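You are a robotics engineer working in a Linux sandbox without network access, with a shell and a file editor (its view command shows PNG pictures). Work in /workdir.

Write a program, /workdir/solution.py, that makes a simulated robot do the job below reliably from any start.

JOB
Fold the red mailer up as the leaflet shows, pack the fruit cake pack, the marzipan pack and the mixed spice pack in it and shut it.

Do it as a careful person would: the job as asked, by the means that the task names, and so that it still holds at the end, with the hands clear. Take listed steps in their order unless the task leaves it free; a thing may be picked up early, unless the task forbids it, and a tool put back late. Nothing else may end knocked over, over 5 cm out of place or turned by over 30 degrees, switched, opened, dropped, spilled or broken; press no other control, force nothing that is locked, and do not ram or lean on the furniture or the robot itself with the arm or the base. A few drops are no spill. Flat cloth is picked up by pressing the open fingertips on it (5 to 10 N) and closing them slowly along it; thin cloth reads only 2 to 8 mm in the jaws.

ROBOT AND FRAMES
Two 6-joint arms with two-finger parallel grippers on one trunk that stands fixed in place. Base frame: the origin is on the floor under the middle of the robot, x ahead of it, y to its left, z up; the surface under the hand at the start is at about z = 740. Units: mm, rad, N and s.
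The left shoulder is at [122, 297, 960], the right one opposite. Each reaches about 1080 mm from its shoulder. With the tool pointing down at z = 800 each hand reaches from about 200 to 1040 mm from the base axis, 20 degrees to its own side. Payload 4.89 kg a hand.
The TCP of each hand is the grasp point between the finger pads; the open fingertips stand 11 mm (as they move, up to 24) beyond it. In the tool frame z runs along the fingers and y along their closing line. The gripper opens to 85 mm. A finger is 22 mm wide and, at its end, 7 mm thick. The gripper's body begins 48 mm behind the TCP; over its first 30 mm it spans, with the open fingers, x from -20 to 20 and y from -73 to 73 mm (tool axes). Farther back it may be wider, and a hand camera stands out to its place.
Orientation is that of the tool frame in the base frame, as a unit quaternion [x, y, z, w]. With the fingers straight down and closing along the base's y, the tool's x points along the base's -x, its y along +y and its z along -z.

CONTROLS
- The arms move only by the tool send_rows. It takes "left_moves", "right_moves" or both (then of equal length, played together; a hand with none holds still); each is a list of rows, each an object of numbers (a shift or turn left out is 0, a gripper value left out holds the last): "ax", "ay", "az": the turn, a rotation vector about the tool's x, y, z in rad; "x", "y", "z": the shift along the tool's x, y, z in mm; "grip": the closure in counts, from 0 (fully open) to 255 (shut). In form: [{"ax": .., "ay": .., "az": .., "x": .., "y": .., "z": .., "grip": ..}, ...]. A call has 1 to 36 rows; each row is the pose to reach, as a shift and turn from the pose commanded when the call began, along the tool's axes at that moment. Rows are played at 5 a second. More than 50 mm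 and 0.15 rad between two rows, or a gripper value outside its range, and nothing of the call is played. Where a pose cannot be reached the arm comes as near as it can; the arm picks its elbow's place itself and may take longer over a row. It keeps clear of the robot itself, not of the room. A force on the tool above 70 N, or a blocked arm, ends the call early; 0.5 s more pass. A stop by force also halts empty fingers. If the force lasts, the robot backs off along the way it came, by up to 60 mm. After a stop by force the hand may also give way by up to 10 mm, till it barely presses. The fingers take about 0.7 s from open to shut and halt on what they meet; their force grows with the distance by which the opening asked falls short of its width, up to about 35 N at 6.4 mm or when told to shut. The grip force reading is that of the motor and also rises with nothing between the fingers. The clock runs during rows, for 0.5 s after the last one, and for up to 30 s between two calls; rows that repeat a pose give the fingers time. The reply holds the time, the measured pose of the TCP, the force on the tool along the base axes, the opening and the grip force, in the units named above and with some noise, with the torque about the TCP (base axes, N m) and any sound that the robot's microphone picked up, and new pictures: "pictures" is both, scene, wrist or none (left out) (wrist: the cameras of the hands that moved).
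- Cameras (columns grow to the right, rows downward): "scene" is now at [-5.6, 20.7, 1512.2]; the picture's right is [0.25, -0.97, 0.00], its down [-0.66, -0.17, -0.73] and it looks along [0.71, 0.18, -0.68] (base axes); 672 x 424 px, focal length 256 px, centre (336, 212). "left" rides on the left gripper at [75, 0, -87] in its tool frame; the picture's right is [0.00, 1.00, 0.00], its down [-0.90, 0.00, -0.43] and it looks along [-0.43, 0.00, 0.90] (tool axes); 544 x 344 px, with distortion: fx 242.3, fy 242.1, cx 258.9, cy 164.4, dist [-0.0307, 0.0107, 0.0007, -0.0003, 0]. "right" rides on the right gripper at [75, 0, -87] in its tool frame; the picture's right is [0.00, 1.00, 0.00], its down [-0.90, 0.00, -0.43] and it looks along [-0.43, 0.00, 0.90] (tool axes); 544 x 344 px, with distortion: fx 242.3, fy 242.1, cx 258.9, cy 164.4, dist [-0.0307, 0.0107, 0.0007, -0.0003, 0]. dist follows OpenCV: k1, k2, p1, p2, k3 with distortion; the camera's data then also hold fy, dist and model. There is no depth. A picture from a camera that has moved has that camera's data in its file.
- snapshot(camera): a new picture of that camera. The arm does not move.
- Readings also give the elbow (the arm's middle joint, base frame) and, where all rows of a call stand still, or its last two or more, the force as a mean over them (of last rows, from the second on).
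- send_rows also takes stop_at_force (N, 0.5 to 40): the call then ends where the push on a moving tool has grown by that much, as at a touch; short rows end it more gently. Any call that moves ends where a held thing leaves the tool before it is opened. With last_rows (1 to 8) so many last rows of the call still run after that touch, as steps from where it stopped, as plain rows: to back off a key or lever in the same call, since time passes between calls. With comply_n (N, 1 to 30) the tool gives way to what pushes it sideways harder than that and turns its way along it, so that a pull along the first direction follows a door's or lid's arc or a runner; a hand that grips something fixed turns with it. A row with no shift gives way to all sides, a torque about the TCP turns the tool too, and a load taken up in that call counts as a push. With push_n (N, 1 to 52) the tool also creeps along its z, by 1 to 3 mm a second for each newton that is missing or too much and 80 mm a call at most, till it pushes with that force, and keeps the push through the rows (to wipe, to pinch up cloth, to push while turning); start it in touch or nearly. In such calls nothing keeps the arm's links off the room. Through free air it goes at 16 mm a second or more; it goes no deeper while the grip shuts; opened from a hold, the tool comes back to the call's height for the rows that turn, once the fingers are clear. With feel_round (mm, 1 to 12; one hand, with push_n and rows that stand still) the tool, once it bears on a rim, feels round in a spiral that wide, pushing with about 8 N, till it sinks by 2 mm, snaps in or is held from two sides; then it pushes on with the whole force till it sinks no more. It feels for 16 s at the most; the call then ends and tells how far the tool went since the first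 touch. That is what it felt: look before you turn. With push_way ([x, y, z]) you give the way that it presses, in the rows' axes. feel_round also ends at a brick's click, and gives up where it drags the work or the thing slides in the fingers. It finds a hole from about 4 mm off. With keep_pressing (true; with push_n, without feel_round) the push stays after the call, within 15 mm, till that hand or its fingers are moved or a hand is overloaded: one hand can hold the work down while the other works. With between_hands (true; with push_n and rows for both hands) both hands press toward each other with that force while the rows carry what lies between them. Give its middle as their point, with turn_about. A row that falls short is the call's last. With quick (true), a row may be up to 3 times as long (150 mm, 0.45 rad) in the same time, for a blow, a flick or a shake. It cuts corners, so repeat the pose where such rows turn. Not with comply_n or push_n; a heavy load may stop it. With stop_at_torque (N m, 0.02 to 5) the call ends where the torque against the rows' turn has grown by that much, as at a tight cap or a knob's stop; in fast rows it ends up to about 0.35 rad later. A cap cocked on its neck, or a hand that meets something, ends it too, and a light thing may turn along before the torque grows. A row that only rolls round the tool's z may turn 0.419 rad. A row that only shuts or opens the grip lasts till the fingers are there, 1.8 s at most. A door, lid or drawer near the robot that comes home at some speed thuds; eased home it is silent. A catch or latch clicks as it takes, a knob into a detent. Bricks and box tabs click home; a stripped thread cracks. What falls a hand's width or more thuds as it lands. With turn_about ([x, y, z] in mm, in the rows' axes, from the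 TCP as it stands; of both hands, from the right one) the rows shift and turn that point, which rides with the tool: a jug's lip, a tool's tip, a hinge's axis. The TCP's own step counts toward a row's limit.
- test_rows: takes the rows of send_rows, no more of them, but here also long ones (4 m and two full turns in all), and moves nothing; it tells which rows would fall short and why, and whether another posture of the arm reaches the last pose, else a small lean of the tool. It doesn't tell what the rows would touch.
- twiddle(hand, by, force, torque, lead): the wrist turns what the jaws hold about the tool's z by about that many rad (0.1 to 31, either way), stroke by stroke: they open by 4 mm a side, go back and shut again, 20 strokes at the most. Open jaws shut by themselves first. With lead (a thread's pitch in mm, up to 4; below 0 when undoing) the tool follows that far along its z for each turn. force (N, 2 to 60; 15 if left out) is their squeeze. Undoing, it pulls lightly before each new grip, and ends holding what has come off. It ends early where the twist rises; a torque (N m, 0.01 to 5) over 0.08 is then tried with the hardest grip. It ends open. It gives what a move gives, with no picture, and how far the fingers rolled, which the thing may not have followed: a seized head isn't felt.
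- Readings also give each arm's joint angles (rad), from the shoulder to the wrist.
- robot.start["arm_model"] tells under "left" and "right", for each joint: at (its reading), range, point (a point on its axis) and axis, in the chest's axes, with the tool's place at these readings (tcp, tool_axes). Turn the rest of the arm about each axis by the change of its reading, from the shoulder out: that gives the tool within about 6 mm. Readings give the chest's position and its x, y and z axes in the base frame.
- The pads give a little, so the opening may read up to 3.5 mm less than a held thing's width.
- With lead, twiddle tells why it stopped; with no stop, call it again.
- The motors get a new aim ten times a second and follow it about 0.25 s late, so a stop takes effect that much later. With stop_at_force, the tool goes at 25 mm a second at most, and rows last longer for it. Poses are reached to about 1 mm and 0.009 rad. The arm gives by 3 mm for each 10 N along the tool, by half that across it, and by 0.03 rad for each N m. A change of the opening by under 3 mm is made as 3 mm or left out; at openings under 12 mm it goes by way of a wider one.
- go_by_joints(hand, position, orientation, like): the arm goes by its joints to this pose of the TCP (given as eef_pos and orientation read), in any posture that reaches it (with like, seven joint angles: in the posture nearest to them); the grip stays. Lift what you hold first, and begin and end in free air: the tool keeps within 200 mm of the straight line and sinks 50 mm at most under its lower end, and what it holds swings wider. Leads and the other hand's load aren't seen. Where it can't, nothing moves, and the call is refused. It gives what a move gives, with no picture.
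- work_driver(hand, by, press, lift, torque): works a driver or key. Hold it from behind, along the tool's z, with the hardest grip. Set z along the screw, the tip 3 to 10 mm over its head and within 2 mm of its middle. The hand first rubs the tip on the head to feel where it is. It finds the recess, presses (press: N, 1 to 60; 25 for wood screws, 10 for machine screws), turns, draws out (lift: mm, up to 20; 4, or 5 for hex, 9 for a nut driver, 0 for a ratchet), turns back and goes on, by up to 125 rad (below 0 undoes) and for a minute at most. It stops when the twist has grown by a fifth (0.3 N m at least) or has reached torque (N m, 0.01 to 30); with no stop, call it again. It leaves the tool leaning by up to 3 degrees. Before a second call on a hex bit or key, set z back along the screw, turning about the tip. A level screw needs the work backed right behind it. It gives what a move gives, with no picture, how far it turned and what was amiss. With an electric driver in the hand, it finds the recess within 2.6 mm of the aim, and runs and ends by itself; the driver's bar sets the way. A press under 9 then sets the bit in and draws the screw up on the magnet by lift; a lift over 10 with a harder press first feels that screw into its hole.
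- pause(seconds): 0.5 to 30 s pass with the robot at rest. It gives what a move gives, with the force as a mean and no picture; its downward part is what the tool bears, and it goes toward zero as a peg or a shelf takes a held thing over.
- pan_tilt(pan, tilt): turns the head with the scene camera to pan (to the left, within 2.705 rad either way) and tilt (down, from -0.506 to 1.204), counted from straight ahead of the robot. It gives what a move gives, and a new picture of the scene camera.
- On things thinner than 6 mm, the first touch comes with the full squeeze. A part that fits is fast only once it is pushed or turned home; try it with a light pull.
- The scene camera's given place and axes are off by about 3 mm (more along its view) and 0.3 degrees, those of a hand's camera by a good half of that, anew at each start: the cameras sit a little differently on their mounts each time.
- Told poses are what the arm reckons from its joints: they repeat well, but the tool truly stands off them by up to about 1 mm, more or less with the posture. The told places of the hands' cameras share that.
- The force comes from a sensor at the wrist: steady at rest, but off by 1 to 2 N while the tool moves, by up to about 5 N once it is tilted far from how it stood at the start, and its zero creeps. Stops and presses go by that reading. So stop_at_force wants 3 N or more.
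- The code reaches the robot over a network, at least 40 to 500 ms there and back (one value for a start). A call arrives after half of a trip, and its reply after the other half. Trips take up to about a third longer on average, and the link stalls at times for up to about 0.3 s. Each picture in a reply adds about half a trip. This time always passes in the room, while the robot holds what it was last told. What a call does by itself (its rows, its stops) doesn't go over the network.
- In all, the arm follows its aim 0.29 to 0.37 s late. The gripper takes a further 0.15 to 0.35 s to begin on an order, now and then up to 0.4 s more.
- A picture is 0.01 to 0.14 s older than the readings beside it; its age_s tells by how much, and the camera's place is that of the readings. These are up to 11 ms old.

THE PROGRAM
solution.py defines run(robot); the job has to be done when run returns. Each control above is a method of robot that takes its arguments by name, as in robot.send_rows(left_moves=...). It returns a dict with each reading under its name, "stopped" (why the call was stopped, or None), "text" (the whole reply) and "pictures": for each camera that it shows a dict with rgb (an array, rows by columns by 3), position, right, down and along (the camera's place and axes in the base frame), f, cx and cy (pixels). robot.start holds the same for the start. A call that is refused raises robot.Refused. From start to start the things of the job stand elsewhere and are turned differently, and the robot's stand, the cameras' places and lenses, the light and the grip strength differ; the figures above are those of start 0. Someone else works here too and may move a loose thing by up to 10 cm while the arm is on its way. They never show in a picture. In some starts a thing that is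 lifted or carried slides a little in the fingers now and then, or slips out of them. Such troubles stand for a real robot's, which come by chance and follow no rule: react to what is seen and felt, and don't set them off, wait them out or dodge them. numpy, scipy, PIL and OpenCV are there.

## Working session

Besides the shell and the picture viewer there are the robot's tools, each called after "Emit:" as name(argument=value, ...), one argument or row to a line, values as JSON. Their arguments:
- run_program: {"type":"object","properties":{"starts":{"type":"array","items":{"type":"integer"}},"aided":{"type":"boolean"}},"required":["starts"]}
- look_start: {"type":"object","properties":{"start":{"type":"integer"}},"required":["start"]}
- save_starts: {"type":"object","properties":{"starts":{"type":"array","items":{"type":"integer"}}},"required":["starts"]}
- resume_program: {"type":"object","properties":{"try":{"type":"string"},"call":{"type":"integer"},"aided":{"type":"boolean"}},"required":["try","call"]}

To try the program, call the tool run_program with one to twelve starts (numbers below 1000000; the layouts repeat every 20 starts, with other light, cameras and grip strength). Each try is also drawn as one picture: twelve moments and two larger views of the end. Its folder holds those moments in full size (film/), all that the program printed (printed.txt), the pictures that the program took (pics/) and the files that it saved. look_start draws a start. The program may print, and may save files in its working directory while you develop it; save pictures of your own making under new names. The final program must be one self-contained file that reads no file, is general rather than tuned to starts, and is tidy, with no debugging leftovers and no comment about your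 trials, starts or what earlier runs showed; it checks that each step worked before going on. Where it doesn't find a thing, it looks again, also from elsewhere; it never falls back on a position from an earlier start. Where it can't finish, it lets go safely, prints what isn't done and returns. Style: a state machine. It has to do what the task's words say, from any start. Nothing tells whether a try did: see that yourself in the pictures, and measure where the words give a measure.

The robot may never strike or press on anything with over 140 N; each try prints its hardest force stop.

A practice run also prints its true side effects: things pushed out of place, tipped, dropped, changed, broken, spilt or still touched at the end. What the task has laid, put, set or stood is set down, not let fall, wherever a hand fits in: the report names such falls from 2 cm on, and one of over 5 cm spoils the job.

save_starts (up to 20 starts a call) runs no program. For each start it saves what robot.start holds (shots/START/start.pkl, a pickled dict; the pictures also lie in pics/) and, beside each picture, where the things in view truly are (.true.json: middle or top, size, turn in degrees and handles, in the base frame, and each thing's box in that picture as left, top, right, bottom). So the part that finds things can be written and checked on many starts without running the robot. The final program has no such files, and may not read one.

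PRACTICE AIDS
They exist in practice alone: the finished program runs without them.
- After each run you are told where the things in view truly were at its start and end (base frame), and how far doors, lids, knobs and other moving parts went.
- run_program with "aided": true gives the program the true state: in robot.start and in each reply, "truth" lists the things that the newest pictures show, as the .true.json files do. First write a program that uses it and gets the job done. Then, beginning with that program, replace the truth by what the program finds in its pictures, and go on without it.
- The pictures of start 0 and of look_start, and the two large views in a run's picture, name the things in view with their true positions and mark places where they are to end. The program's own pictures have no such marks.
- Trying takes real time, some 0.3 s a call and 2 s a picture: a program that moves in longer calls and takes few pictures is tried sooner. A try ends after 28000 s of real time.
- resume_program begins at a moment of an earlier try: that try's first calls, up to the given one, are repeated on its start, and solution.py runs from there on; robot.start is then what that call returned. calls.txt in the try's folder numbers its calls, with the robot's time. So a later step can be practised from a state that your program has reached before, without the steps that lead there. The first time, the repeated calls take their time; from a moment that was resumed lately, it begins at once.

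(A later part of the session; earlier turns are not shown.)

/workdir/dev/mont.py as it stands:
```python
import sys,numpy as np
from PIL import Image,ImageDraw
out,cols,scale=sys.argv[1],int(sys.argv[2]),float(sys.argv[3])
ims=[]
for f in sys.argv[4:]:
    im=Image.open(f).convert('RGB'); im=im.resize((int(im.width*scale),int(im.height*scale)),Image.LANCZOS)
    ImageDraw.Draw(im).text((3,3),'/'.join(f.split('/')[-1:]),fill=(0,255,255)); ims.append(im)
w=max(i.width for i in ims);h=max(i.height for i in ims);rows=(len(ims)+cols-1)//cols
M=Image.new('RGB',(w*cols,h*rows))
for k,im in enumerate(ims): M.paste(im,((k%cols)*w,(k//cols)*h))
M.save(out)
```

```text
truly, at the end (base frame, mm): red mailer left wall top middle [679.0, 229.0, 799.0], turned to 92.4 degrees (shut 90.0, open 0.0); red mailer right wall top middle [718.0, 53.0, 799.0], turned to 92.4 degrees (shut 90.0, open 0.0); red mailer left outer wall middle [678.0, 232.0, 771.0], turned to 89.5 degrees (shut 90.0, open 0.0); red mailer left lid wing middle [681.0, 221.0, 776.0], turned to 88.9 degrees (shut 90.0, open 0.0); red mailer right outer wall middle [719.0, 49.0, 771.0], turned to 89.5 degrees (shut 90.0, open 0.0); red mailer left inner wall middle [680.0, 225.0, 771.0], turned to 86.9 degrees (shut 90.0, open 0.0); red mailer right lid wing middle [716.0, 61.0, 776.0], turned to 89.6 degrees (shut 90.0, open 0.0); red mailer right inner wall middle [717.0, 56.0, 771.0], turned to 86.9 degrees (shut 90.0, open 0.0); red mailer lid middle [699.0, 141.0, 797.0], turned to 91.5 degrees (shut 90.0, open 0.0); red mailer back wall middle [756.0, 153.0, 771.0], turned to 90.8 degrees (shut 90.0, open 0.0); red mailer front wall middle [641.0, 128.0, 770.0], turned to 89.6 degrees (shut 90.0, open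 0.0)
truly, parts that move: red mailer right inner wall turns from 90 (shut) to 0 (open) degrees: -0 at the start, -0 to 130.3 on the way, 86.9 at the end; red mailer right wall top turns from 90 (shut) to 0 (open) degrees: -0 at the start, -0 to 94.6 on the way, 92.4 at the end; red mailer right front ear turns from 90 (shut) to 0 (open) degrees: -0 at the start, -30 to 156.2 on the way, 89.5 at the end; red mailer right lid wing turns from 90 (shut) to 0 (open) degrees: 0 at the start, -0.1 to 155 on the way, 89.6 at the end; red mailer tuck flap turns from 90 (shut) to 0 (open) degrees: -0 at the start, -0 to 112.9 on the way, 88 at the end; red mailer right outer wall turns from 90 (shut) to 0 (open) degrees: -0 at the start, -0.1 to 96.6 on the way, 89.5 at the end; red mailer lid turns from 90 (shut) to 0 (open) degrees: -0 at the start, -53.4 to 91.5 on the way, 91.5 at the end; red mailer left lid wing turns from 90 (shut) to 0 (open) degrees: 0 at the start, -0.7 to 152.1 on the way, 88.9 at the end
Setback in making room round the mailer: stopped in row 10 (left hand): the held thing left the tool; the commanded pose is now the measured one
The mailer is folded, packed and shut.

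start 170: the program ran to its end; ended at 1040 s after 328 calls; force stops 0; side effects: none; picture: runs/066_start170/film.png
truly, at the start (base frame, mm): red mailer middle [735.0, 381.0, 741.0], turned -97.0 degrees; fruit cake pack middle [698.0, 713.0, 755.0], turned 86.0 degrees; red mailer inside top [739.0, 381.0, 743.0], turned -97.0 degrees; marzipan pack middle [806.0, 63.0, 749.0], turned 26.0 degrees; mixed spice pack middle [666.0, 43.0, 750.0], turned -84.0 degrees; red mailer left front ear middle [663.0, 507.0, 741.0], turned to -0.0 degrees (shut 90.0, open 0.0); red mailer front wall middle [648.0, 392.0, 741.0], turned to 0.0 degrees (shut 90.0, open 0.0); red mailer left inner wall middle [758.0, 566.0, 741.0], turned to 0.0 degrees (shut 90.0, open 0.0); red mailer left wall top middle [754.0, 535.0, 741.0], turned to 0.0 degrees (shut 90.0, open 0.0); red mailer left outer wall middle [750.0, 503.0, 741.0], turned to -0.0 degrees (shut 90.0, open 0.0); red mailer right inner wall middle [711.0, 196.0, 741.0], turned to 0.0 degrees (shut 90.0, open 0.0)
truly, at the end (base frame, mm): red mailer left wall top middle [665.0, 252.0, 799.0], turned to 92.5 degrees (shut 90.0, open 0.0); red mailer right wall top middle [702.0, 75.0, 799.0], turned to 91.2 degrees (shut 90.0, open 0.0); red mailer left outer wall middle [664.0, 255.0, 771.0], turned to 89.5 degrees (shut 90.0, open 0.0); red mailer right outer wall middle [703.0, 72.0, 771.0], turned to 89.5 degrees (shut 90.0, open 0.0); red mailer left lid wing middle [667.0, 244.0, 776.0], turned to 88.9 degrees (shut 90.0, open 0.0); red mailer right lid wing middle [701.0, 84.0, 776.0], turned to 90.2 degrees (shut 90.0, open 0.0); red mailer left inner wall middle [666.0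, 248.0, 771.0], turned to 86.8 degrees (shut 90.0, open 0.0); red mailer right inner wall middle [701.0, 79.0, 771.0], turned to 88.1 degrees (shut 90.0, open 0.0); red mailer lid middle [684.0, 164.0, 797.0], turned to 91.5 degrees (shut 90.0, open 0.0); red mailer front wall middle [625.0, 152.0, 770.0], turned to 89.4 degrees (shut 90.0, open 0.0); red mailer back wall middle [741.0, 176.0, 771.0], turned to 90.8 degrees (shut 90.0, open 0.0)
truly, parts that move: red mailer left front ear turns from 90 (shut) to 0 (open) degrees: -0 at the start, -25.9 to 161.1 on the way, 89.5 at the end; red mailer front wall turns from 90 (shut) to 0 (open) degrees: 0 at the start, 0 to 145.7 on the way, 89.4 at the end; red mailer left inner wall turns from 90 (shut) to 0 (open) degrees: 0 at the start, 0 to 128.5 on the way, 86.8 at the end; red mailer left wall top turns from 90 (shut) to 0 (open) degrees: 0 at the start, 0 to 94.6 on the way, 92.5 at the end; red mailer left outer wall turns from 90 (shut) to 0 (open) degrees: -0 at the start, -0.1 to 93.7 on the way, 89.5 at the end; red mailer right inner wall turns from 90 (shut) to 0 (open) degrees: 0 at the start, 0 to 134.2 on the way, 88.1 at the end; red mailer right wall top turns from 90 (shut) to 0 (open) degrees: 0 at the start, 0 to 93.5 on the way, 91.2 at the end; red mailer right back ear turns from 90 (shut) to 0 (open) degrees: 0 at the start, -12.7 to 156.6 on the way, 89.5 at the end
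Setback in shutting the lid: stopped in row 2 (left hand): the held thing left the tool; the commanded pose is now the measured one
The mailer is folded, packed and shut.

start 172: the program ran to its end; ended at 959 s after 312 calls; force stops 0; side effects: none; picture: runs/066_start172/film.png
truly, at the start (base frame, mm): red mailer middle [774.0, 317.0, 741.0], turned -96.0 degrees; fruit cake pack middle [832.0, 610.0, 755.0], turned -155.0 degrees; red mailer inside top [778.0, 316.0, 743.0], turned -96.0 degrees; marzipan pack middle [702.0, -6.0, 749.0], turned 88.0 degrees; mixed spice pack middle [840.0, -66.0, 750.0], turned 47.0 degrees; red mailer right inner wall middle [755.0, 131.0, 741.0], turned to 0.0 degrees (shut 90.0, open 0.0); red mailer right wall top middle [758.0, 163.0, 741.0], turned to 0.0 degrees (shut 90.0, open 0.0); red mailer right front ear middle [676.0, 210.0, 741.0], turned to -0.0 degrees (shut 90.0, open 0.0); red mailer right outer wall middle [762.0, 195.0, 741.0], turned to -0.0 degrees (shut 90.0, open 0.0); red mailer right back ear middle [849.0, 193.0, 741.0], turned to 0.0 degrees (shut 90.0, open 0.0); red mailer left front ear middle [700.0, 441.0, 741.0], turned to -0.0 degrees (shut 90.0, open 0.0); red mailer front wall middle [687.0, 326.0, 741.0], turned to 0.0 degrees (shut 90.0, open 0.0)
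truly, at the end (base frame, mm): red mailer left wall top middle [675.0, 232.0, 799.0], turned to 92.6 degrees (shut 90.0, open 0.0); red mailer right wall top middle [711.0, 55.0, 799.0], turned to 91.7 degrees (shut 90.0, open 0.0); red mailer left outer wall middle [675.0, 235.0, 771.0], turned to 89.5 degrees (shut 90.0, open 0.0); red mailer left lid wing middle [677.0, 225.0, 776.0], turned to 88.9 degrees (shut 90.0, open 0.0); red mailer right outer wall middle [712.0, 52.0, 771.0], turned to 89.5 degrees (shut 90.0, open 0.0); red mailer right lid wing middle [710.0, 63.0, 776.0], turned to 88.9 degrees (shut 90.0, open 0.0); red mailer left inner wall middle [676.0, 228.0, 771.0], turned to 86.7 degrees (shut 90.0, open 0.0); red mailer right inner wall middle [710.0, 59.0, 771.0], turned to 87.6 degrees (shut 90.0, open 0.0); red mailer lid middle [694.0, 144.0, 797.0], turned to 91.5 degrees (shut 90.0, open 0.0); red mailer back wall middle [751.0, 155.0, 771.0], turned to 90.8 degrees (shut 90.0, open 0.0); red mailer front wall middle [635.0, 132.0, 770.0], turned to 89.5 degrees (shut 90.0, open 0.0)
truly, parts that move: red mailer right inner wall turns from 90 (shut) to 0 (open) degrees: 0 at the start, 0 to 130.9 on the way, 87.6 at the end; red mailer right wall top turns from 90 (shut) to 0 (open) degrees: 0 at the start, 0 to 93.8 on the way, 91.7 at the end; red mailer right front ear turns from 90 (shut) to 0 (open) degrees: -0 at the start, -4.1 to 157.3 on the way, 89.5 at the end; red mailer right outer wall turns from 90 (shut) to 0 (open) degrees: -0 at the start, -0.2 to 96.6 on the way, 89.5 at the end; red mailer right back ear turns from 90 (shut) to 0 (open) degrees: 0 at the start, -10.6 to 156.7 on the way, 89.5 at the end; red mailer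 left front ear turns from 90 (shut) to 0 (open) degrees: -0 at the start, -4.1 to 163.4 on the way, 89.5 at the end; red mailer front wall turns from 90 (shut) to 0 (open) degrees: 0 at the start, 0 to 136.6 on the way, 89.5 at the end; red mailer left inner wall turns from 90 (shut) to 0 (open) degrees: 0 at the start, 0 to 131.6 on the way, 86.7 at the end
Setback in packing: the marzipan pack is not in the fingers
The mailer is folded, packed and shut.

start 176: the program ran to its end; ended at 969 s after 316 calls; force stops 0; side effects: none; picture: runs/066_start176/film.png
truly, at the start (base frame, mm): red mailer middle [787.0, 351.0, 741.0], turned -76.0 degrees; fruit cake pack middle [762.0, 732.0, 755.0], turned -132.0 degrees; red mailer inside top [791.0, 352.0, 743.0], turned -76.0 degrees; marzipan pack middle [735.0, -83.0, 749.0], turned -39.0 degrees; mixed spice pack middle [820.0, 69.0, 750.0], turned -29.0 degrees; red mailer right front ear middle [731.0, 217.0, 741.0], turned to -0.0 degrees (shut 90.0, open 0.0); red mailer left front ear middle [674.0, 442.0, 741.0], turned to -0.0 degrees (shut 90.0, open 0.0); red mailer right inner wall middle [832.0, 170.0, 741.0], turned to 0.0 degrees (shut 90.0, open 0.0); red mailer right wall top middle [825.0, 200.0, 741.0], turned to 0.0 degrees (shut 90.0, open 0.0); red mailer left inner wall middle [741.0, 532.0, 741.0], turned to 0.0 degrees (shut 90.0, open 0.0); red mailer left wall top middle [749.0, 501.0, 741.0], turned to 0.0 degrees (shut 90.0, open 0.0); red mailer right outer wall middle [817.0, 232.0, 741.0], turned to -0.0 degrees (shut 90.0, open 0.0); red mailer front wall middle [702.0, 329.0, 741.0], turned to 0.0 degrees (shut 90.0, open 0.0); red mailer left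 outer wall middle [757.0, 469.0, 741.0], turned to -0.0 degrees (shut 90.0, open 0.0)
truly, at the end (base frame, mm): red mailer left wall top middle [684.0, 223.0, 799.0], turned to 92.7 degrees (shut 90.0, open 0.0); red mailer right wall top middle [720.0, 47.0, 799.0], turned to 92.3 degrees (shut 90.0, open 0.0); red mailer left outer wall middle [683.0, 227.0, 771.0], turned to 89.5 degrees (shut 90.0, open 0.0); red mailer left lid wing middle [686.0, 216.0, 776.0], turned to 88.9 degrees (shut 90.0, open 0.0); red mailer right outer wall middle [721.0, 43.0, 771.0], turned to 89.5 degrees (shut 90.0, open 0.0); red mailer right lid wing middle [719.0, 55.0, 776.0], turned to 89.6 degrees (shut 90.0, open 0.0); red mailer left inner wall middle [685.0, 220.0, 771.0], turned to 86.6 degrees (shut 90.0, open 0.0); red mailer right inner wall middle [719.0, 50.0, 771.0], turned to 87.0 degrees (shut 90.0, open 0.0); red mailer lid middle [703.0, 135.0, 797.0], turned to 91.5 degrees (shut 90.0, open 0.0); red mailer back wall middle [759.0, 147.0, 771.0], turned to 90.8 degrees (shut 90.0, open 0.0); red mailer front wall middle [644.0, 123.0, 770.0], turned to 89.4 degrees (shut 90.0, open 0.0)
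truly, parts that move: red mailer right front ear turns from 90 (shut) to 0 (open) degrees: -0 at the start, -27.9 to 159.6 on the way, 89.5 at the end; red mailer left front ear turns from 90 (shut) to 0 (open) degrees: -0 at the start, -27.9 to 163.7 on the way, 89.5 at the end; red mailer right inner wall turns from 90 (shut) to 0 (open) degrees: 0 at the start, 0 to 130.7 on the way, 87 at the end; red mailer right wall top turns from 90 (shut) to 0 (open) degrees: 0 at the start, -0.1 to 94.3 on the way, 92.3 at the end; red mailer left inner wall turns from 90 (shut) to 0 (open) degrees: 0 at the start, 0 to 127.9 on the way, 86.6 at the end; red mailer left wall top turns from 90 (shut) to 0 (open) degrees: 0 at the start, 0 to 94.6 on the way, 92.7 at the end; red mailer right outer wall turns from 90 (shut) to 0 (open) degrees: -0 at the start, -0.1 to 97 on the way, 89.5 at the end; red mailer front wall turns from 90 (shut) to 0 (open) degrees: 0 at the start, 0 to 146.7 on the way, 89.4 at the end
The mailer is folded, packed and shut.

start 179: the program ran to its end; ended at 925 s after 300 calls; force stops 0; side effects: none; picture: runs/066_start179/film.png
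truly, at the start (base frame, mm): red mailer middle [719.0, 222.0, 741.0], turned -71.0 degrees; fruit cake pack middle [822.0, 714.0, 755.0], turned 179.0 degrees; red mailer inside top [723.0, 223.0, 743.0], turned -71.0 degrees; marzipan pack middle [919.0, 52.0, 749.0], turned 20.0 degrees; mixed spice pack middle [663.0, -5.0, 750.0], turned -107.0 degrees; red mailer right front ear middle [674.0, 84.0, 741.0], turned to -0.0 degrees (shut 90.0, open 0.0); red mailer right inner wall middle [779.0, 45.0, 741.0], turned to 0.0 degrees (shut 90.0, open 0.0); red mailer left inner wall middle [659.0, 398.0, 741.0], turned to 0.0 degrees (shut 90.0, open 0.0); red mailer left front ear middle [599.0, 304.0, 741.0], turned to -0.0 degrees (shut 90.0, open 0.0); red mailer right wall top middle [769.0, 75.0, 741.0], turned to 0.0 degrees (shut 90.0, open 0.0); red mailer left wall top middle [669.0, 368.0, 741.0], turned to 0.0 degrees (shut 90.0, open 0.0); red mailer right outer wall middle [758.0, 106.0, 741.0], turned to -0.0 degrees (shut 90.0, open 0.0); red mailer left outer wall middle [679.0, 338.0, 741.0], turned to -0.0 degrees (shut 90.0, open 0.0); red mailer front wall middle [636.0, 193.0, 741.0], turned to 0.0 degrees (shut 90.0, open 0.0); red mailer left back ear middle [764.0, 359.0, 741.0], turned to 0.0 degrees (shut 90.0, open 0.0); red mailer right back ear middle [838.0, 140.0, 741.0], turned to 0.0 degrees (shut 90.0, open 0.0)
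truly, at the end (base frame, mm): red mailer left wall top middle [676.0, 230.0, 799.0], turned to 92.5 degrees (shut 90.0, open 0.0); red mailer right wall top middle [711.0, 53.0, 799.0], turned to 92.2 degrees (shut 90.0, open 0.0); red mailer left outer wall middle [676.0, 234.0, 771.0], turned to 89.5 degrees (shut 90.0, open 0.0); red mailer left lid wing middle [678.0, 223.0, 776.0], turned to 88.9 degrees (shut 90.0, open 0.0); red mailer right outer wall middle [711.0, 50.0, 771.0], turned to 89.5 degrees (shut 90.0, open 0.0); red mailer right lid wing middle [709.0, 62.0, 776.0], turned to 90.5 degrees (shut 90.0, open 0.0); red mailer left inner wall middle [677.0, 227.0, 771.0], turned to 86.8 degrees (shut 90.0, open 0.0); red mailer right inner wall middle [710.0, 57.0, 771.0], turned to 87.1 degrees (shut 90.0, open 0.0); red mailer lid middle [694.0, 142.0, 797.0], turned to 91.5 degrees (shut 90.0, open 0.0); red mailer back wall middle [751.0, 153.0, 771.0], turned to 90.8 degrees (shut 90.0, open 0.0); red mailer front wall middle [635.0, 131.0, 770.0], turned to 89.6 degrees (shut 90.0, open 0.0)
truly, parts that move: red mailer right front ear turns from 90 (shut) to 0 (open) degrees: -0 at the start, -43.7 to 154.6 on the way, 89.5 at the end; red mailer right inner wall turns from 90 (shut) to 0 (open) degrees: 0 at the start, 0 to 130 on the way, 87.1 at the end; red mailer left inner wall turns from 90 (shut) to 0 (open) degrees: 0 at the start, 0 to 130 on the way, 86.8 at the end; red mailer left front ear turns from 90 (shut) to 0 (open) degrees: -0 at the start, -43.7 to 159.7 on the way, 89.5 at the end; red mailer right wall top turns from 90 (shut) to 0 (open) degrees: 0 at the start, 0 to 94.4 on the way, 92.2 at the end; red mailer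 left wall top turns from 90 (shut) to 0 (open) degrees: 0 at the start, 0 to 94.5 on the way, 92.5 at the end; red mailer right outer wall turns from 90 (shut) to 0 (open) degrees: -0 at the start, -0.1 to 96.5 on the way, 89.5 at the end; red mailer left outer wall turns from 90 (shut) to 0 (open) degrees: -0 at the start, -0 to 97.7 on the way, 89.5 at the end
The mailer is folded, packed and shut.

start 173: the program ran to its end; ended at 1076 s after 315 calls; force stops 0; side effects: none; picture: runs/066_start173/film.png
truly, at the start (base frame, mm): red mailer middle [792.0, 306.0, 741.0], turned -159.0 degrees; fruit cake pack middle [1033.0, 548.0, 755.0], turned 62.0 degrees; red mailer inside top [793.0, 303.0, 743.0], turned -159.0 degrees; marzipan pack middle [560.0, 98.0, 749.0], turned 39.0 degrees; mixed spice pack middle [696.0, 11.0, 750.0], turned -68.0 degrees; red mailer right front ear middle [652.0, 345.0, 741.0], turned to -0.0 degrees (shut 90.0, open 0.0); red mailer right inner wall middle [618.0, 239.0, 741.0], turned to 0.0 degrees (shut 90.0, open 0.0); red mailer right wall top middle [647.0, 251.0, 741.0], turned to 0.0 degrees (shut 90.0, open 0.0); red mailer right outer wall middle [677.0, 262.0, 741.0], turned to -0.0 degrees (shut 90.0, open 0.0); red mailer right lid wing middle [758.0, 105.0, 741.0], turned to 0.0 degrees (shut 90.0, open 0.0); red mailer front wall middle [760.0, 388.0, 741.0], turned to 0.0 degrees (shut 90.0, open 0.0); red mailer right back ear middle [715.0, 184.0, 741.0], turned to 0.0 degrees (shut 90.0, open 0.0); red mailer lid middle [854.0, 143.0, 741.0], turned to -0.0 degrees (shut 90.0, open 0.0); red mailer tuck flap middle [884.0, 66.0, 741.0], turned to -0.0 degrees (shut 90.0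, open 0.0); red mailer back wall middle [823.0, 224.0, 741.0], turned to -0.0 degrees (shut 90.0, open 0.0); red mailer left front ear middle [869.0, 429.0, 741.0], turned to -0.0 degrees (shut 90.0, open 0.0)
truly, at the end (base frame, mm): red mailer left wall top middle [598.0, 290.0, 799.0], turned to 92.6 degrees (shut 90.0, open 0.0); red mailer right wall top middle [633.0, 113.0, 799.0], turned to 92.2 degrees (shut 90.0, open 0.0); red mailer left outer wall middle [597.0, 293.0, 771.0], turned to 89.5 degrees (shut 90.0, open 0.0); red mailer left lid wing middle [599.0, 283.0, 776.0], turned to 88.9 degrees (shut 90.0, open 0.0); red mailer right outer wall middle [634.0, 110.0, 771.0], turned to 89.5 degrees (shut 90.0, open 0.0); red mailer right lid wing middle [632.0, 121.0, 776.0], turned to 89.0 degrees (shut 90.0, open 0.0); red mailer left inner wall middle [598.0, 286.0, 771.0], turned to 86.7 degrees (shut 90.0, open 0.0); red mailer right inner wall middle [632.0, 117.0, 771.0], turned to 87.1 degrees (shut 90.0, open 0.0); red mailer lid middle [616.0, 202.0, 797.0], turned to 91.5 degrees (shut 90.0, open 0.0); red mailer back wall middle [673.0, 213.0, 771.0], turned to 90.8 degrees (shut 90.0, open 0.0); red mailer front wall middle [557.0, 190.0, 770.0], turned to 89.3 degrees (shut 90.0, open 0.0)
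truly, parts that move: red mailer right front ear turns from 90 (shut) to 0 (open) degrees: -0 at the start, -37.4 to 157.2 on the way, 89.5 at the end; red mailer right inner wall turns from 90 (shut) to 0 (open) degrees: 0 at the start, 0 to 133.4 on the way, 87.1 at the end; red mailer right wall top turns from 90 (shut) to 0 (open) degrees: 0 at the start, 0 to 94.6 on the way, 92.2 at the end; red mailer right outer wall turns from 90 (shut) to 0 (open) degrees: -0 at the start, -0 to 97.4 on the way, 89.5 at the end; red mailer right lid wing turns from 90 (shut) to 0 (open) degrees: 0 at the start, 0 to 152.7 on the way, 89 at the end; red mailer front wall turns from 90 (shut) to 0 (open) degrees: 0 at the start, 0 to 149.2 on the way, 89.3 at the end; red mailer right back ear turns from 90 (shut) to 0 (open) degrees: 0 at the start, -10.7 to 158.7 on the way, 89.5 at the end; red mailer lid turns from 90 (shut) to 0 (open) degrees: -0 at the start, -52.6 to 91.5 on the way, 91.5 at the end
The mailer is folded, packed and shut.
```

```bash
cd /workdir; cat > dev/inside.py <<'E'
"""Last single-wrist overlook picture of each try, cropped."""
import sys,glob,os,cv2,numpy as np
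ims=[]
for d in sorted(glob.glob(f'/workdir/runs/{sys.argv[1]}_start*')):
    G={}
    for f in sorted(glob.glob(d+'/pics/*.png')): G.setdefault(int(os.path.basename(f).split('_')[0]),[]).append(f)
    f=[G[n][0] for n in sorted(G) if len(G[n])==1][-1]
    im=cv2.imread(f)[20:300,70:450].copy(); cv2.putText(im,d.split('start')[-1],(5,22),0,.8,(255,255,0),2); ims.append(im)
ims+=[ims[0]*0]*(-len(ims)%4)
cv2.imwrite('/workdir/m.png',np.vstack([np.hstack(ims[i:i+4]) for i in range(0,len(ims),4)]))
E
python3 dev/inside.py 066
```

```text
(no output)
```

View /workdir/m.png

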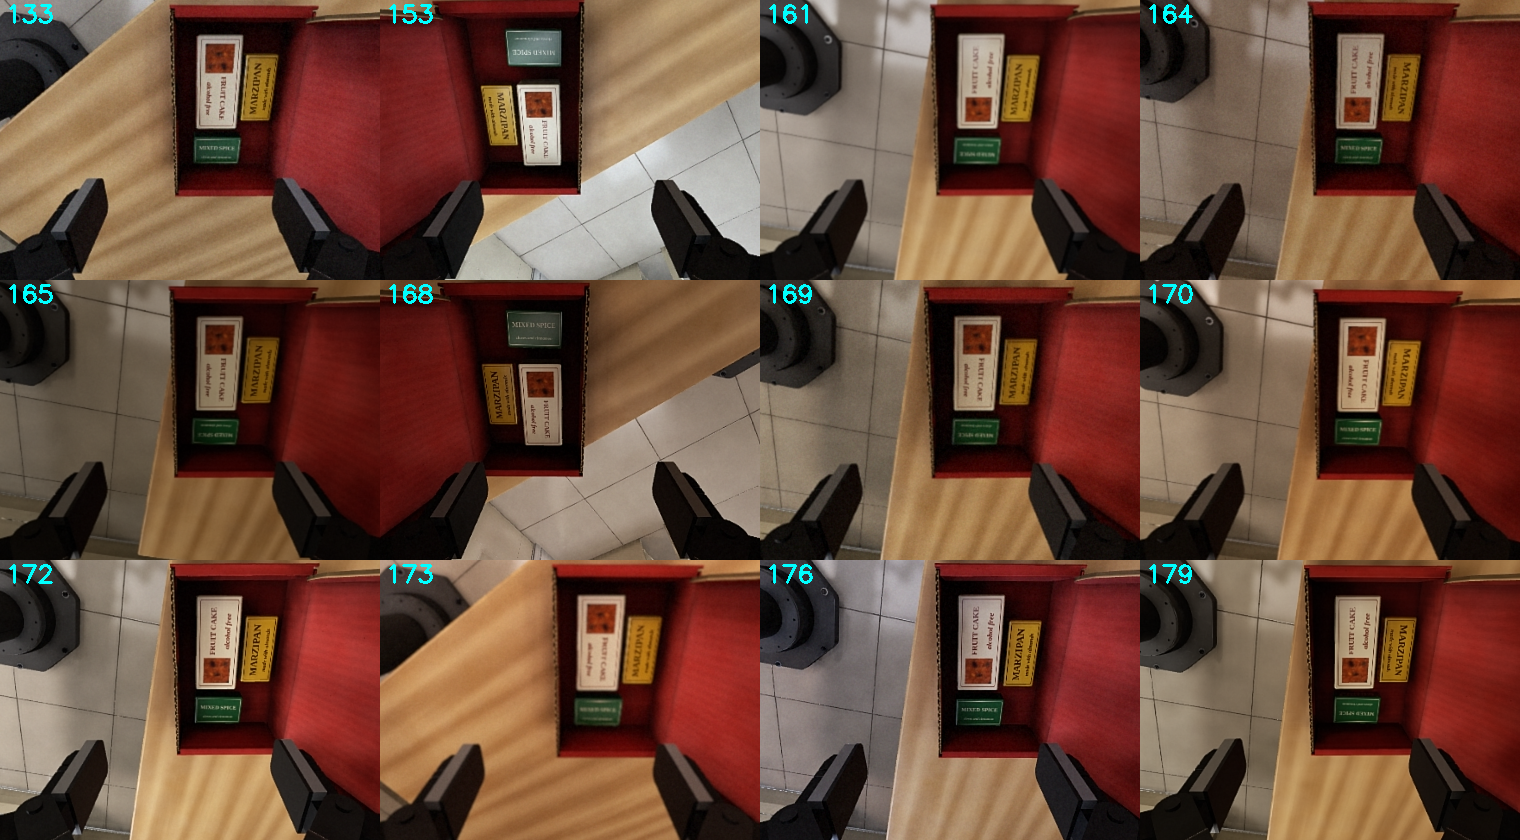

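View /workdir/runs/066_start170/film.png

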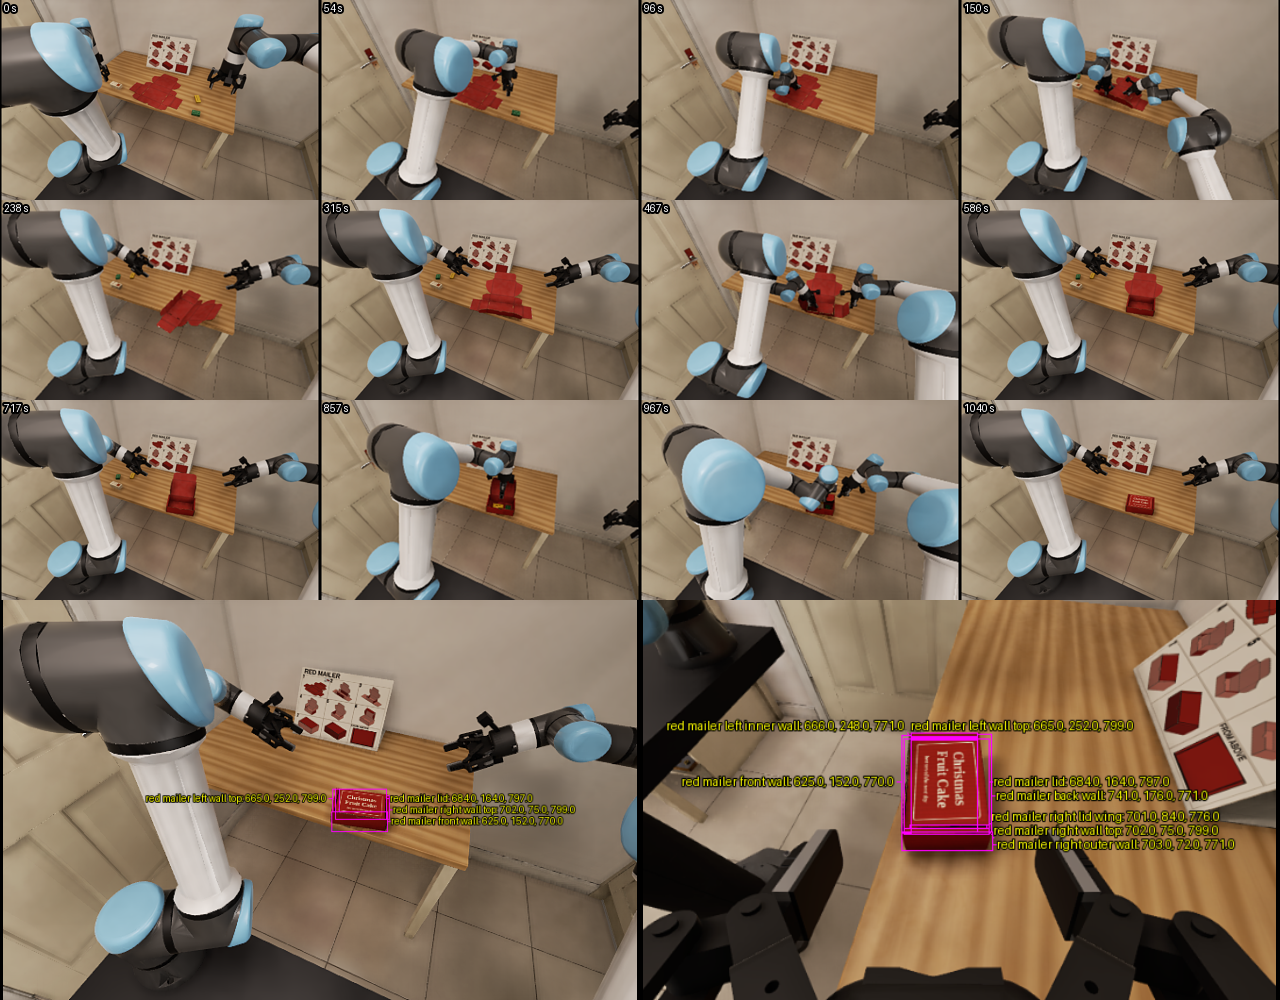

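```bash
cd /workdir; tail -32 runs/066_start170/calls.txt | tr '\n' ';'; echo; ls runs/066_start170/pics | grep png | tail -16 | tr '\n' ' '; echo; for s in 153 161 172; do ls runs/066_start$s/pics | grep png | sed 's/.png//' | tr '\n' ' ' | sed 's/[0-9]*_right [0-9]*_scene/*/g'; echo; done
```

```text
297 949.4 s send_rows;298 951.3 s send_rows;299 953.1 s send_rows;300 954.9 s send_rows;301 956.7 s send_rows;302 958.5 s send_rows;303 960.4 s send_rows;304 962.1 s send_rows;305 963.8 s send_rows;306 965.5 s send_rows;307 967.0 s send_rows;308 973.7 s send_rows;309 976.1 s send_rows;310 983.4 s send_rows;311 985.7 s send_rows;312 987.1 s send_rows;313 994.2 s send_rows;314 995.5 s send_rows;315 1001.4 s send_rows;316 1002.6 s send_rows;317 1005.4 s send_rows;318 1009.1 s pause;319 1010.4 s send_rows;320 1011.7 s send_rows;321 1013.2 s send_rows;322 1016.8 s send_rows;323 1019.5 s send_rows;324 1024.6 s send_rows;325 1026.1 s send_rows;326 1031.9 s pause;327 1037.4 s send_rows;328 1039.5 s send_rows;
293_left.png 298_left.png 304_left.png 311_left.png 313_left.png 319_left.png 326_left.png 328_left.png 328_right.png 328_scene.png 349_left.png 349_right.png 349_scene.png 369_left.png 369_right.png 369_scene.png 
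000_left * 001_left * 004_left 017_left * 020_left 029_left * 032_left 046_left * 050_left 061_left * 064_left 064_scene 085_left * 094_left * 113_left * 126_left * 134_left * 148_left * 162_left * 180_left * 199_left * 217_left 217_scene 232_left * 252_left * 272_left * 288_left * 290_left 296_left 302_left 309_left 311_right 318_left * 320_right 325_right 331_right 338_right 339_right 344_right 350_right 352_left * 372_left * 
000_left * 001_left * 004_left 014_left * 017_right 029_left * 032_left 045_left * 055_left * 063_left * * 084_left * 095_left * 103_left * 121_left * 133_left * 141_left * 155_left * 169_left * 188_left * 207_left * 225_left 225_scene 240_left * 260_left * 280_left * 297_left * 299_left 304_left 310_left 317_left 319_right 324_right 330_right 337_right 339_left 344_left 350_left 352_left * 371_left * 
000_left * 001_left * 006_right 018_left * 021_right 033_left * 037_left 037_scene 056_left * 066_left * 086_left * 100_left * 108_left * 123_left * 138_left * 158_left * 177_left * 196_left 196_scene 211_left * 231_left * 251_left * 268_left * 270_right 275_right 281_right 288_right 289_right 296_left * 298_right 303_right 309_right 316_right 318_left 323_left 329_left 332_left * 352_left * 
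```

```bash
cd /workdir; r=runs/066_start; python3 dev/mont.py m.png 4 0.7 ${r}153/pics/020_left.png ${r}153/pics/032_left.png ${r}161/pics/004_left.png ${r}161/pics/017_right.png ${r}172/pics/289_right.png ${r}172/pics/298_right.png ${r}170/pics/349_left.png ${r}170/pics/349_right.png
```

```text
(no output)
```

View /workdir/m.png

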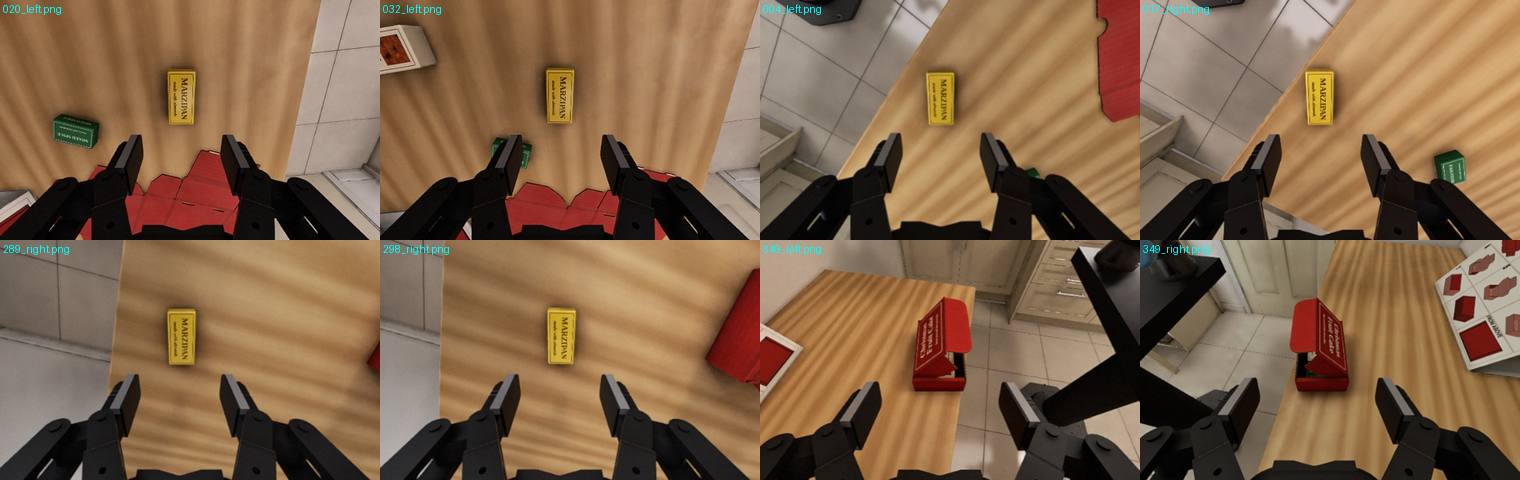

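Emit:
run_program(
  starts=[180,182,183,186,187,191,194,195,197,198,201,208],
)

```text
start 180: the program ran to its end; ended at 1060 s after 345 calls; force stops 0; side effects: none; picture: runs/067_start180/film.png
truly, at the start (base frame, mm): red mailer middle [795.0, 277.0, 741.0], turned -21.0 degrees; fruit cake pack middle [1062.0, 586.0, 755.0], turned -169.0 degrees; red mailer inside top [796.0, 281.0, 743.0], turned -21.0 degrees; marzipan pack middle [595.0, 86.0, 749.0], turned -151.0 degrees; mixed spice pack middle [807.0, 27.0, 750.0], turned -136.0 degrees; red mailer left inner wall middle [620.0, 344.0, 741.0], turned to -0.0 degrees (shut 90.0, open 0.0); red mailer left wall top middle [650.0, 332.0, 741.0], turned to -0.0 degrees (shut 90.0, open 0.0); red mailer left back ear middle [717.0, 400.0, 741.0], turned to 0.0 degrees (shut 90.0, open 0.0); red mailer left outer wall middle [680.0, 321.0, 741.0], turned to -0.0 degrees (shut 90.0, open 0.0); red mailer left lid wing middle [760.0, 478.0, 741.0], turned to 0.0 degrees (shut 90.0, open 0.0); red mailer left front ear middle [655.0, 237.0, 741.0], turned to -0.0 degrees (shut 90.0, open 0.0); red mailer front wall middle [763.0, 195.0, 741.0], turned to 0.0 degrees (shut 90.0, open 0.0)
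truly, at the end (base frame, mm): red mailer left wall top middle [638.0, 268.0, 799.0], turned to 92.3 degrees (shut 90.0, open 0.0); red mailer right wall top middle [672.0, 90.0, 799.0], turned to 92.4 degrees (shut 90.0, open 0.0); red mailer left outer wall middle [638.0, 271.0, 771.0], turned to 89.5 degrees (shut 90.0, open 0.0); red mailer left lid wing middle [640.0, 260.0, 776.0], turned to 88.9 degrees (shut 90.0, open 0.0); red mailer right outer wall middle [673.0, 87.0, 771.0], turned to 89.5 degrees (shut 90.0, open 0.0); red mailer right lid wing middle [671.0, 98.0, 776.0], turned to 89.4 degrees (shut 90.0, open 0.0); red mailer left inner wall middle [639.0, 264.0, 771.0], turned to 87.0 degrees (shut 90.0, open 0.0); red mailer right inner wall middle [671.0, 94.0, 771.0], turned to 86.9 degrees (shut 90.0, open 0.0); red mailer lid middle [656.0, 179.0, 797.0], turned to 91.5 degrees (shut 90.0, open 0.0); red mailer back wall middle [713.0, 190.0, 771.0], turned to 90.8 degrees (shut 90.0, open 0.0); red mailer front wall middle [597.0, 168.0, 770.0], turned to 89.3 degrees (shut 90.0, open 0.0); mailer leaflet middle [1065.0, -24.0, 873.0], turned -137.0 degrees
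truly, parts that move: red mailer left inner wall turns from 90 (shut) to 0 (open) degrees: -0 at the start, -0.4 to 129.6 on the way, 87 at the end; red mailer left wall top turns from 90 (shut) to 0 (open) degrees: -0 at the start, -0 to 94.5 on the way, 92.3 at the end; red mailer left back ear turns from 90 (shut) to 0 (open) degrees: 0 at the start, -9.9 to 162.9 on the way, 89.5 at the end; red mailer left outer wall turns from 90 (shut) to 0 (open) degrees: -0 at the start, -0 to 96.5 on the way, 89.5 at the end; red mailer left lid wing turns from 90 (shut) to 0 (open) degrees: 0 at the start, -0.4 to 153 on the way, 88.9 at the end; red mailer left front ear turns from 90 (shut) to 0 (open) degrees: -0 at the start, -35.1 to 161.8 on the way, 89.5 at the end; red mailer front wall turns from 90 (shut) to 0 (open) degrees: 0 at the start, 0 to 148.7 on the way, 89.3 at the end; red mailer lid turns from 90 (shut) to 0 (open) degrees: -0 at the start, -51.5 to 91.5 on the way, 91.5 at the end
Setback in making room round the mailer: the marzipan pack is not in the fingers
The mailer is folded, packed and shut.

start 182: the program ran to its end; ended at 946 s after 310 calls; force stops 0; side effects: none; picture: runs/067_start182/film.png
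truly, at the start (base frame, mm): red mailer middle [762.0, 316.0, 741.0], turned -56.0 degrees; fruit cake pack middle [695.0, 690.0, 755.0], turned 133.0 degrees; red mailer inside top [765.0, 319.0, 743.0], turned -56.0 degrees; marzipan pack middle [930.0, -14.0, 749.0], turned -88.0 degrees; mixed spice pack middle [661.0, -1.0, 750.0], turned -169.0 degrees; red mailer left inner wall middle [657.0, 471.0, 741.0], turned to 0.0 degrees (shut 90.0, open 0.0); red mailer left wall top middle [675.0, 445.0, 741.0], turned to 0.0 degrees (shut 90.0, open 0.0); red mailer left outer wall middle [693.0, 418.0, 741.0], turned to -0.0 degrees (shut 90.0, open 0.0); red mailer left front ear middle [625.0, 364.0, 741.0], turned to -0.0 degrees (shut 90.0, open 0.0); red mailer left back ear middle [769.0, 461.0, 741.0], turned to 0.0 degrees (shut 90.0, open 0.0); red mailer left lid wing middle [850.0, 500.0, 741.0], turned to 0.0 degrees (shut 90.0, open 0.0); red mailer front wall middle [689.0, 267.0, 741.0], turned to 0.0 degrees (shut 90.0, open 0.0); red mailer back wall middle [835.0, 366.0, 741.0], turned to -0.0 degrees (shut 90.0, open 0.0); red mailer right front ear middle [755.0, 172.0, 741.0], turned to -0.0 degrees (shut 90.0, open 0.0); red mailer lid middle [907.0, 414.0, 741.0], turned to -0.0 degrees (shut 90.0, open 0.0); red mailer right outer wall middle [831.0, 215.0, 741.0], turned to -0.0 degrees (shut 90.0, open 0.0)
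truly, at the end (base frame, mm): red mailer left wall top middle [684.0, 223.0, 799.0], turned to 92.0 degrees (shut 90.0, open 0.0); red mailer right wall top middle [717.0, 45.0, 799.0], turned to 90.9 degrees (shut 90.0, open 0.0); red mailer left outer wall middle [683.0, 226.0, 771.0], turned to 89.5 degrees (shut 90.0, open 0.0); red mailer left lid wing middle [686.0, 215.0, 776.0], turned to 90.6 degrees (shut 90.0, open 0.0); red mailer left inner wall middle [685.0, 219.0, 771.0], turned to 87.3 degrees (shut 90.0, open 0.0); red mailer right outer wall middle [717.0, 42.0, 771.0], turned to 89.5 degrees (shut 90.0, open 0.0); red mailer right lid wing middle [715.0, 53.0, 776.0], turned to 88.9 degrees (shut 90.0, open 0.0); red mailer right inner wall middle [716.0, 49.0, 771.0], turned to 88.4 degrees (shut 90.0, open 0.0); red mailer lid middle [701.0, 134.0, 797.0], turned to 91.5 degrees (shut 90.0, open 0.0); red mailer back wall middle [758.0, 145.0, 771.0], turned to 90.8 degrees (shut 90.0, open 0.0); red mailer front wall middle [642.0, 123.0, 770.0], turned to 89.3 degrees (shut 90.0, open 0.0)
truly, parts that move: red mailer left inner wall turns from 90 (shut) to 0 (open) degrees: 0 at the start, 0 to 131 on the way, 87.3 at the end; red mailer left wall top turns from 90 (shut) to 0 (open) degrees: 0 at the start, 0 to 94.6 on the way, 92 at the end; red mailer left outer wall turns from 90 (shut) to 0 (open) degrees: -0 at the start, -0 to 98 on the way, 89.5 at the end; red mailer left front ear turns from 90 (shut) to 0 (open) degrees: -0 at the start, -32.4 to 160.5 on the way, 89.5 at the end; red mailer left back ear turns from 90 (shut) to 0 (open) degrees: 0 at the start, -11.3 to 161.4 on the way, 89.5 at the end; red mailer left lid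 wing turns from 90 (shut) to 0 (open) degrees: 0 at the start, 0 to 156 on the way, 90.6 at the end; red mailer front wall turns from 90 (shut) to 0 (open) degrees: 0 at the start, 0 to 148 on the way, 89.3 at the end; red mailer back wall turns from 90 (shut) to 0 (open) degrees: -0 at the start, -0 to 140.2 on the way, 90.8 at the end
The mailer is folded, packed and shut.

start 183: the program ran to its end; ended at 987 s after 317 calls; force stops 0; side effects: none; picture: runs/067_start183/film.png
truly, at the start (base frame, mm): red mailer middle [741.0, 312.0, 741.0], turned -70.0 degrees; fruit cake pack middle [850.0, 771.0, 755.0], turned -26.0 degrees; red mailer inside top [745.0, 313.0, 743.0], turned -70.0 degrees; marzipan pack middle [705.0, -71.0, 749.0], turned -158.0 degrees; mixed spice pack middle [764.0, 38.0, 750.0], turned -70.0 degrees; red mailer left inner wall middle [678.0, 487.0, 741.0], turned to 0.0 degrees (shut 90.0, open 0.0); red mailer left wall top middle [688.0, 457.0, 741.0], turned to 0.0 degrees (shut 90.0, open 0.0); red mailer left front ear middle [620.0, 391.0, 741.0], turned to -0.0 degrees (shut 90.0, open 0.0); red mailer left outer wall middle [699.0, 427.0, 741.0], turned to -0.0 degrees (shut 90.0, open 0.0); red mailer left back ear middle [783.0, 450.0, 741.0], turned to 0.0 degrees (shut 90.0, open 0.0); red mailer front wall middle [659.0, 282.0, 741.0], turned to 0.0 degrees (shut 90.0, open 0.0); red mailer left lid wing middle [871.0, 469.0, 741.0], turned to 0.0 degrees (shut 90.0, open 0.0); red mailer back wall middle [824.0, 342.0, 741.0], turned to -0.0 degrees (shut 90.0, open 0.0); red mailer right front ear middle [699.0, 173.0, 741.0], turned to -0.0 degrees (shut 90.0, open 0.0); red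 mailer right inner wall middle [805.0, 136.0, 741.0], turned to 0.0 degrees (shut 90.0, open 0.0); red mailer right wall top middle [794.0, 166.0, 741.0], turned to 0.0 degrees (shut 90.0, open 0.0)
truly, at the end (base frame, mm): red mailer left wall top middle [686.0, 222.0, 799.0], turned to 92.5 degrees (shut 90.0, open 0.0); red mailer right wall top middle [720.0, 45.0, 799.0], turned to 91.9 degrees (shut 90.0, open 0.0); red mailer left outer wall middle [686.0, 225.0, 771.0], turned to 89.5 degrees (shut 90.0, open 0.0); red mailer left lid wing middle [688.0, 214.0, 776.0], turned to 89.6 degrees (shut 90.0, open 0.0); red mailer left inner wall middle [687.0, 218.0, 771.0], turned to 86.8 degrees (shut 90.0, open 0.0); red mailer right outer wall middle [721.0, 41.0, 771.0], turned to 89.5 degrees (shut 90.0, open 0.0); red mailer right lid wing middle [719.0, 53.0, 776.0], turned to 89.3 degrees (shut 90.0, open 0.0); red mailer right inner wall middle [719.0, 49.0, 771.0], turned to 87.4 degrees (shut 90.0, open 0.0); red mailer lid middle [704.0, 134.0, 797.0], turned to 91.5 degrees (shut 90.0, open 0.0); red mailer front wall middle [645.0, 122.0, 770.0], turned to 89.5 degrees (shut 90.0, open 0.0); red mailer back wall middle [761.0, 144.0, 771.0], turned to 90.8 degrees (shut 90.0, open 0.0)
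truly, parts that move: red mailer left inner wall turns from 90 (shut) to 0 (open) degrees: 0 at the start, 0 to 128.3 on the way, 86.8 at the end; red mailer left wall top turns from 90 (shut) to 0 (open) degrees: 0 at the start, -0.9 to 94.4 on the way, 92.5 at the end; red mailer left front ear turns from 90 (shut) to 0 (open) degrees: -0 at the start, -26.9 to 162.1 on the way, 89.5 at the end; red mailer left outer wall turns from 90 (shut) to 0 (open) degrees: -0 at the start, -0 to 97.9 on the way, 89.5 at the end; red mailer left back ear turns from 90 (shut) to 0 (open) degrees: 0 at the start, -11.7 to 161.7 on the way, 89.5 at the end; red mailer front wall turns from 90 (shut) to 0 (open) degrees: 0 at the start, 0 to 146.1 on the way, 89.5 at the end; red mailer left lid wing turns from 90 (shut) to 0 (open) degrees: 0 at the start, 0 to 154.9 on the way, 89.6 at the end; red mailer back wall turns from 90 (shut) to 0 (open) degrees: -0 at the start, -0 to 140.4 on the way, 90.8 at the end
Setback in making room round the mailer: the fingers met the marzipan pack
The mailer is folded, packed and shut.

start 186: the program ran to its end; ended at 979 s after 315 calls; force stops 0; side effects: none; picture: runs/067_start186/film.png
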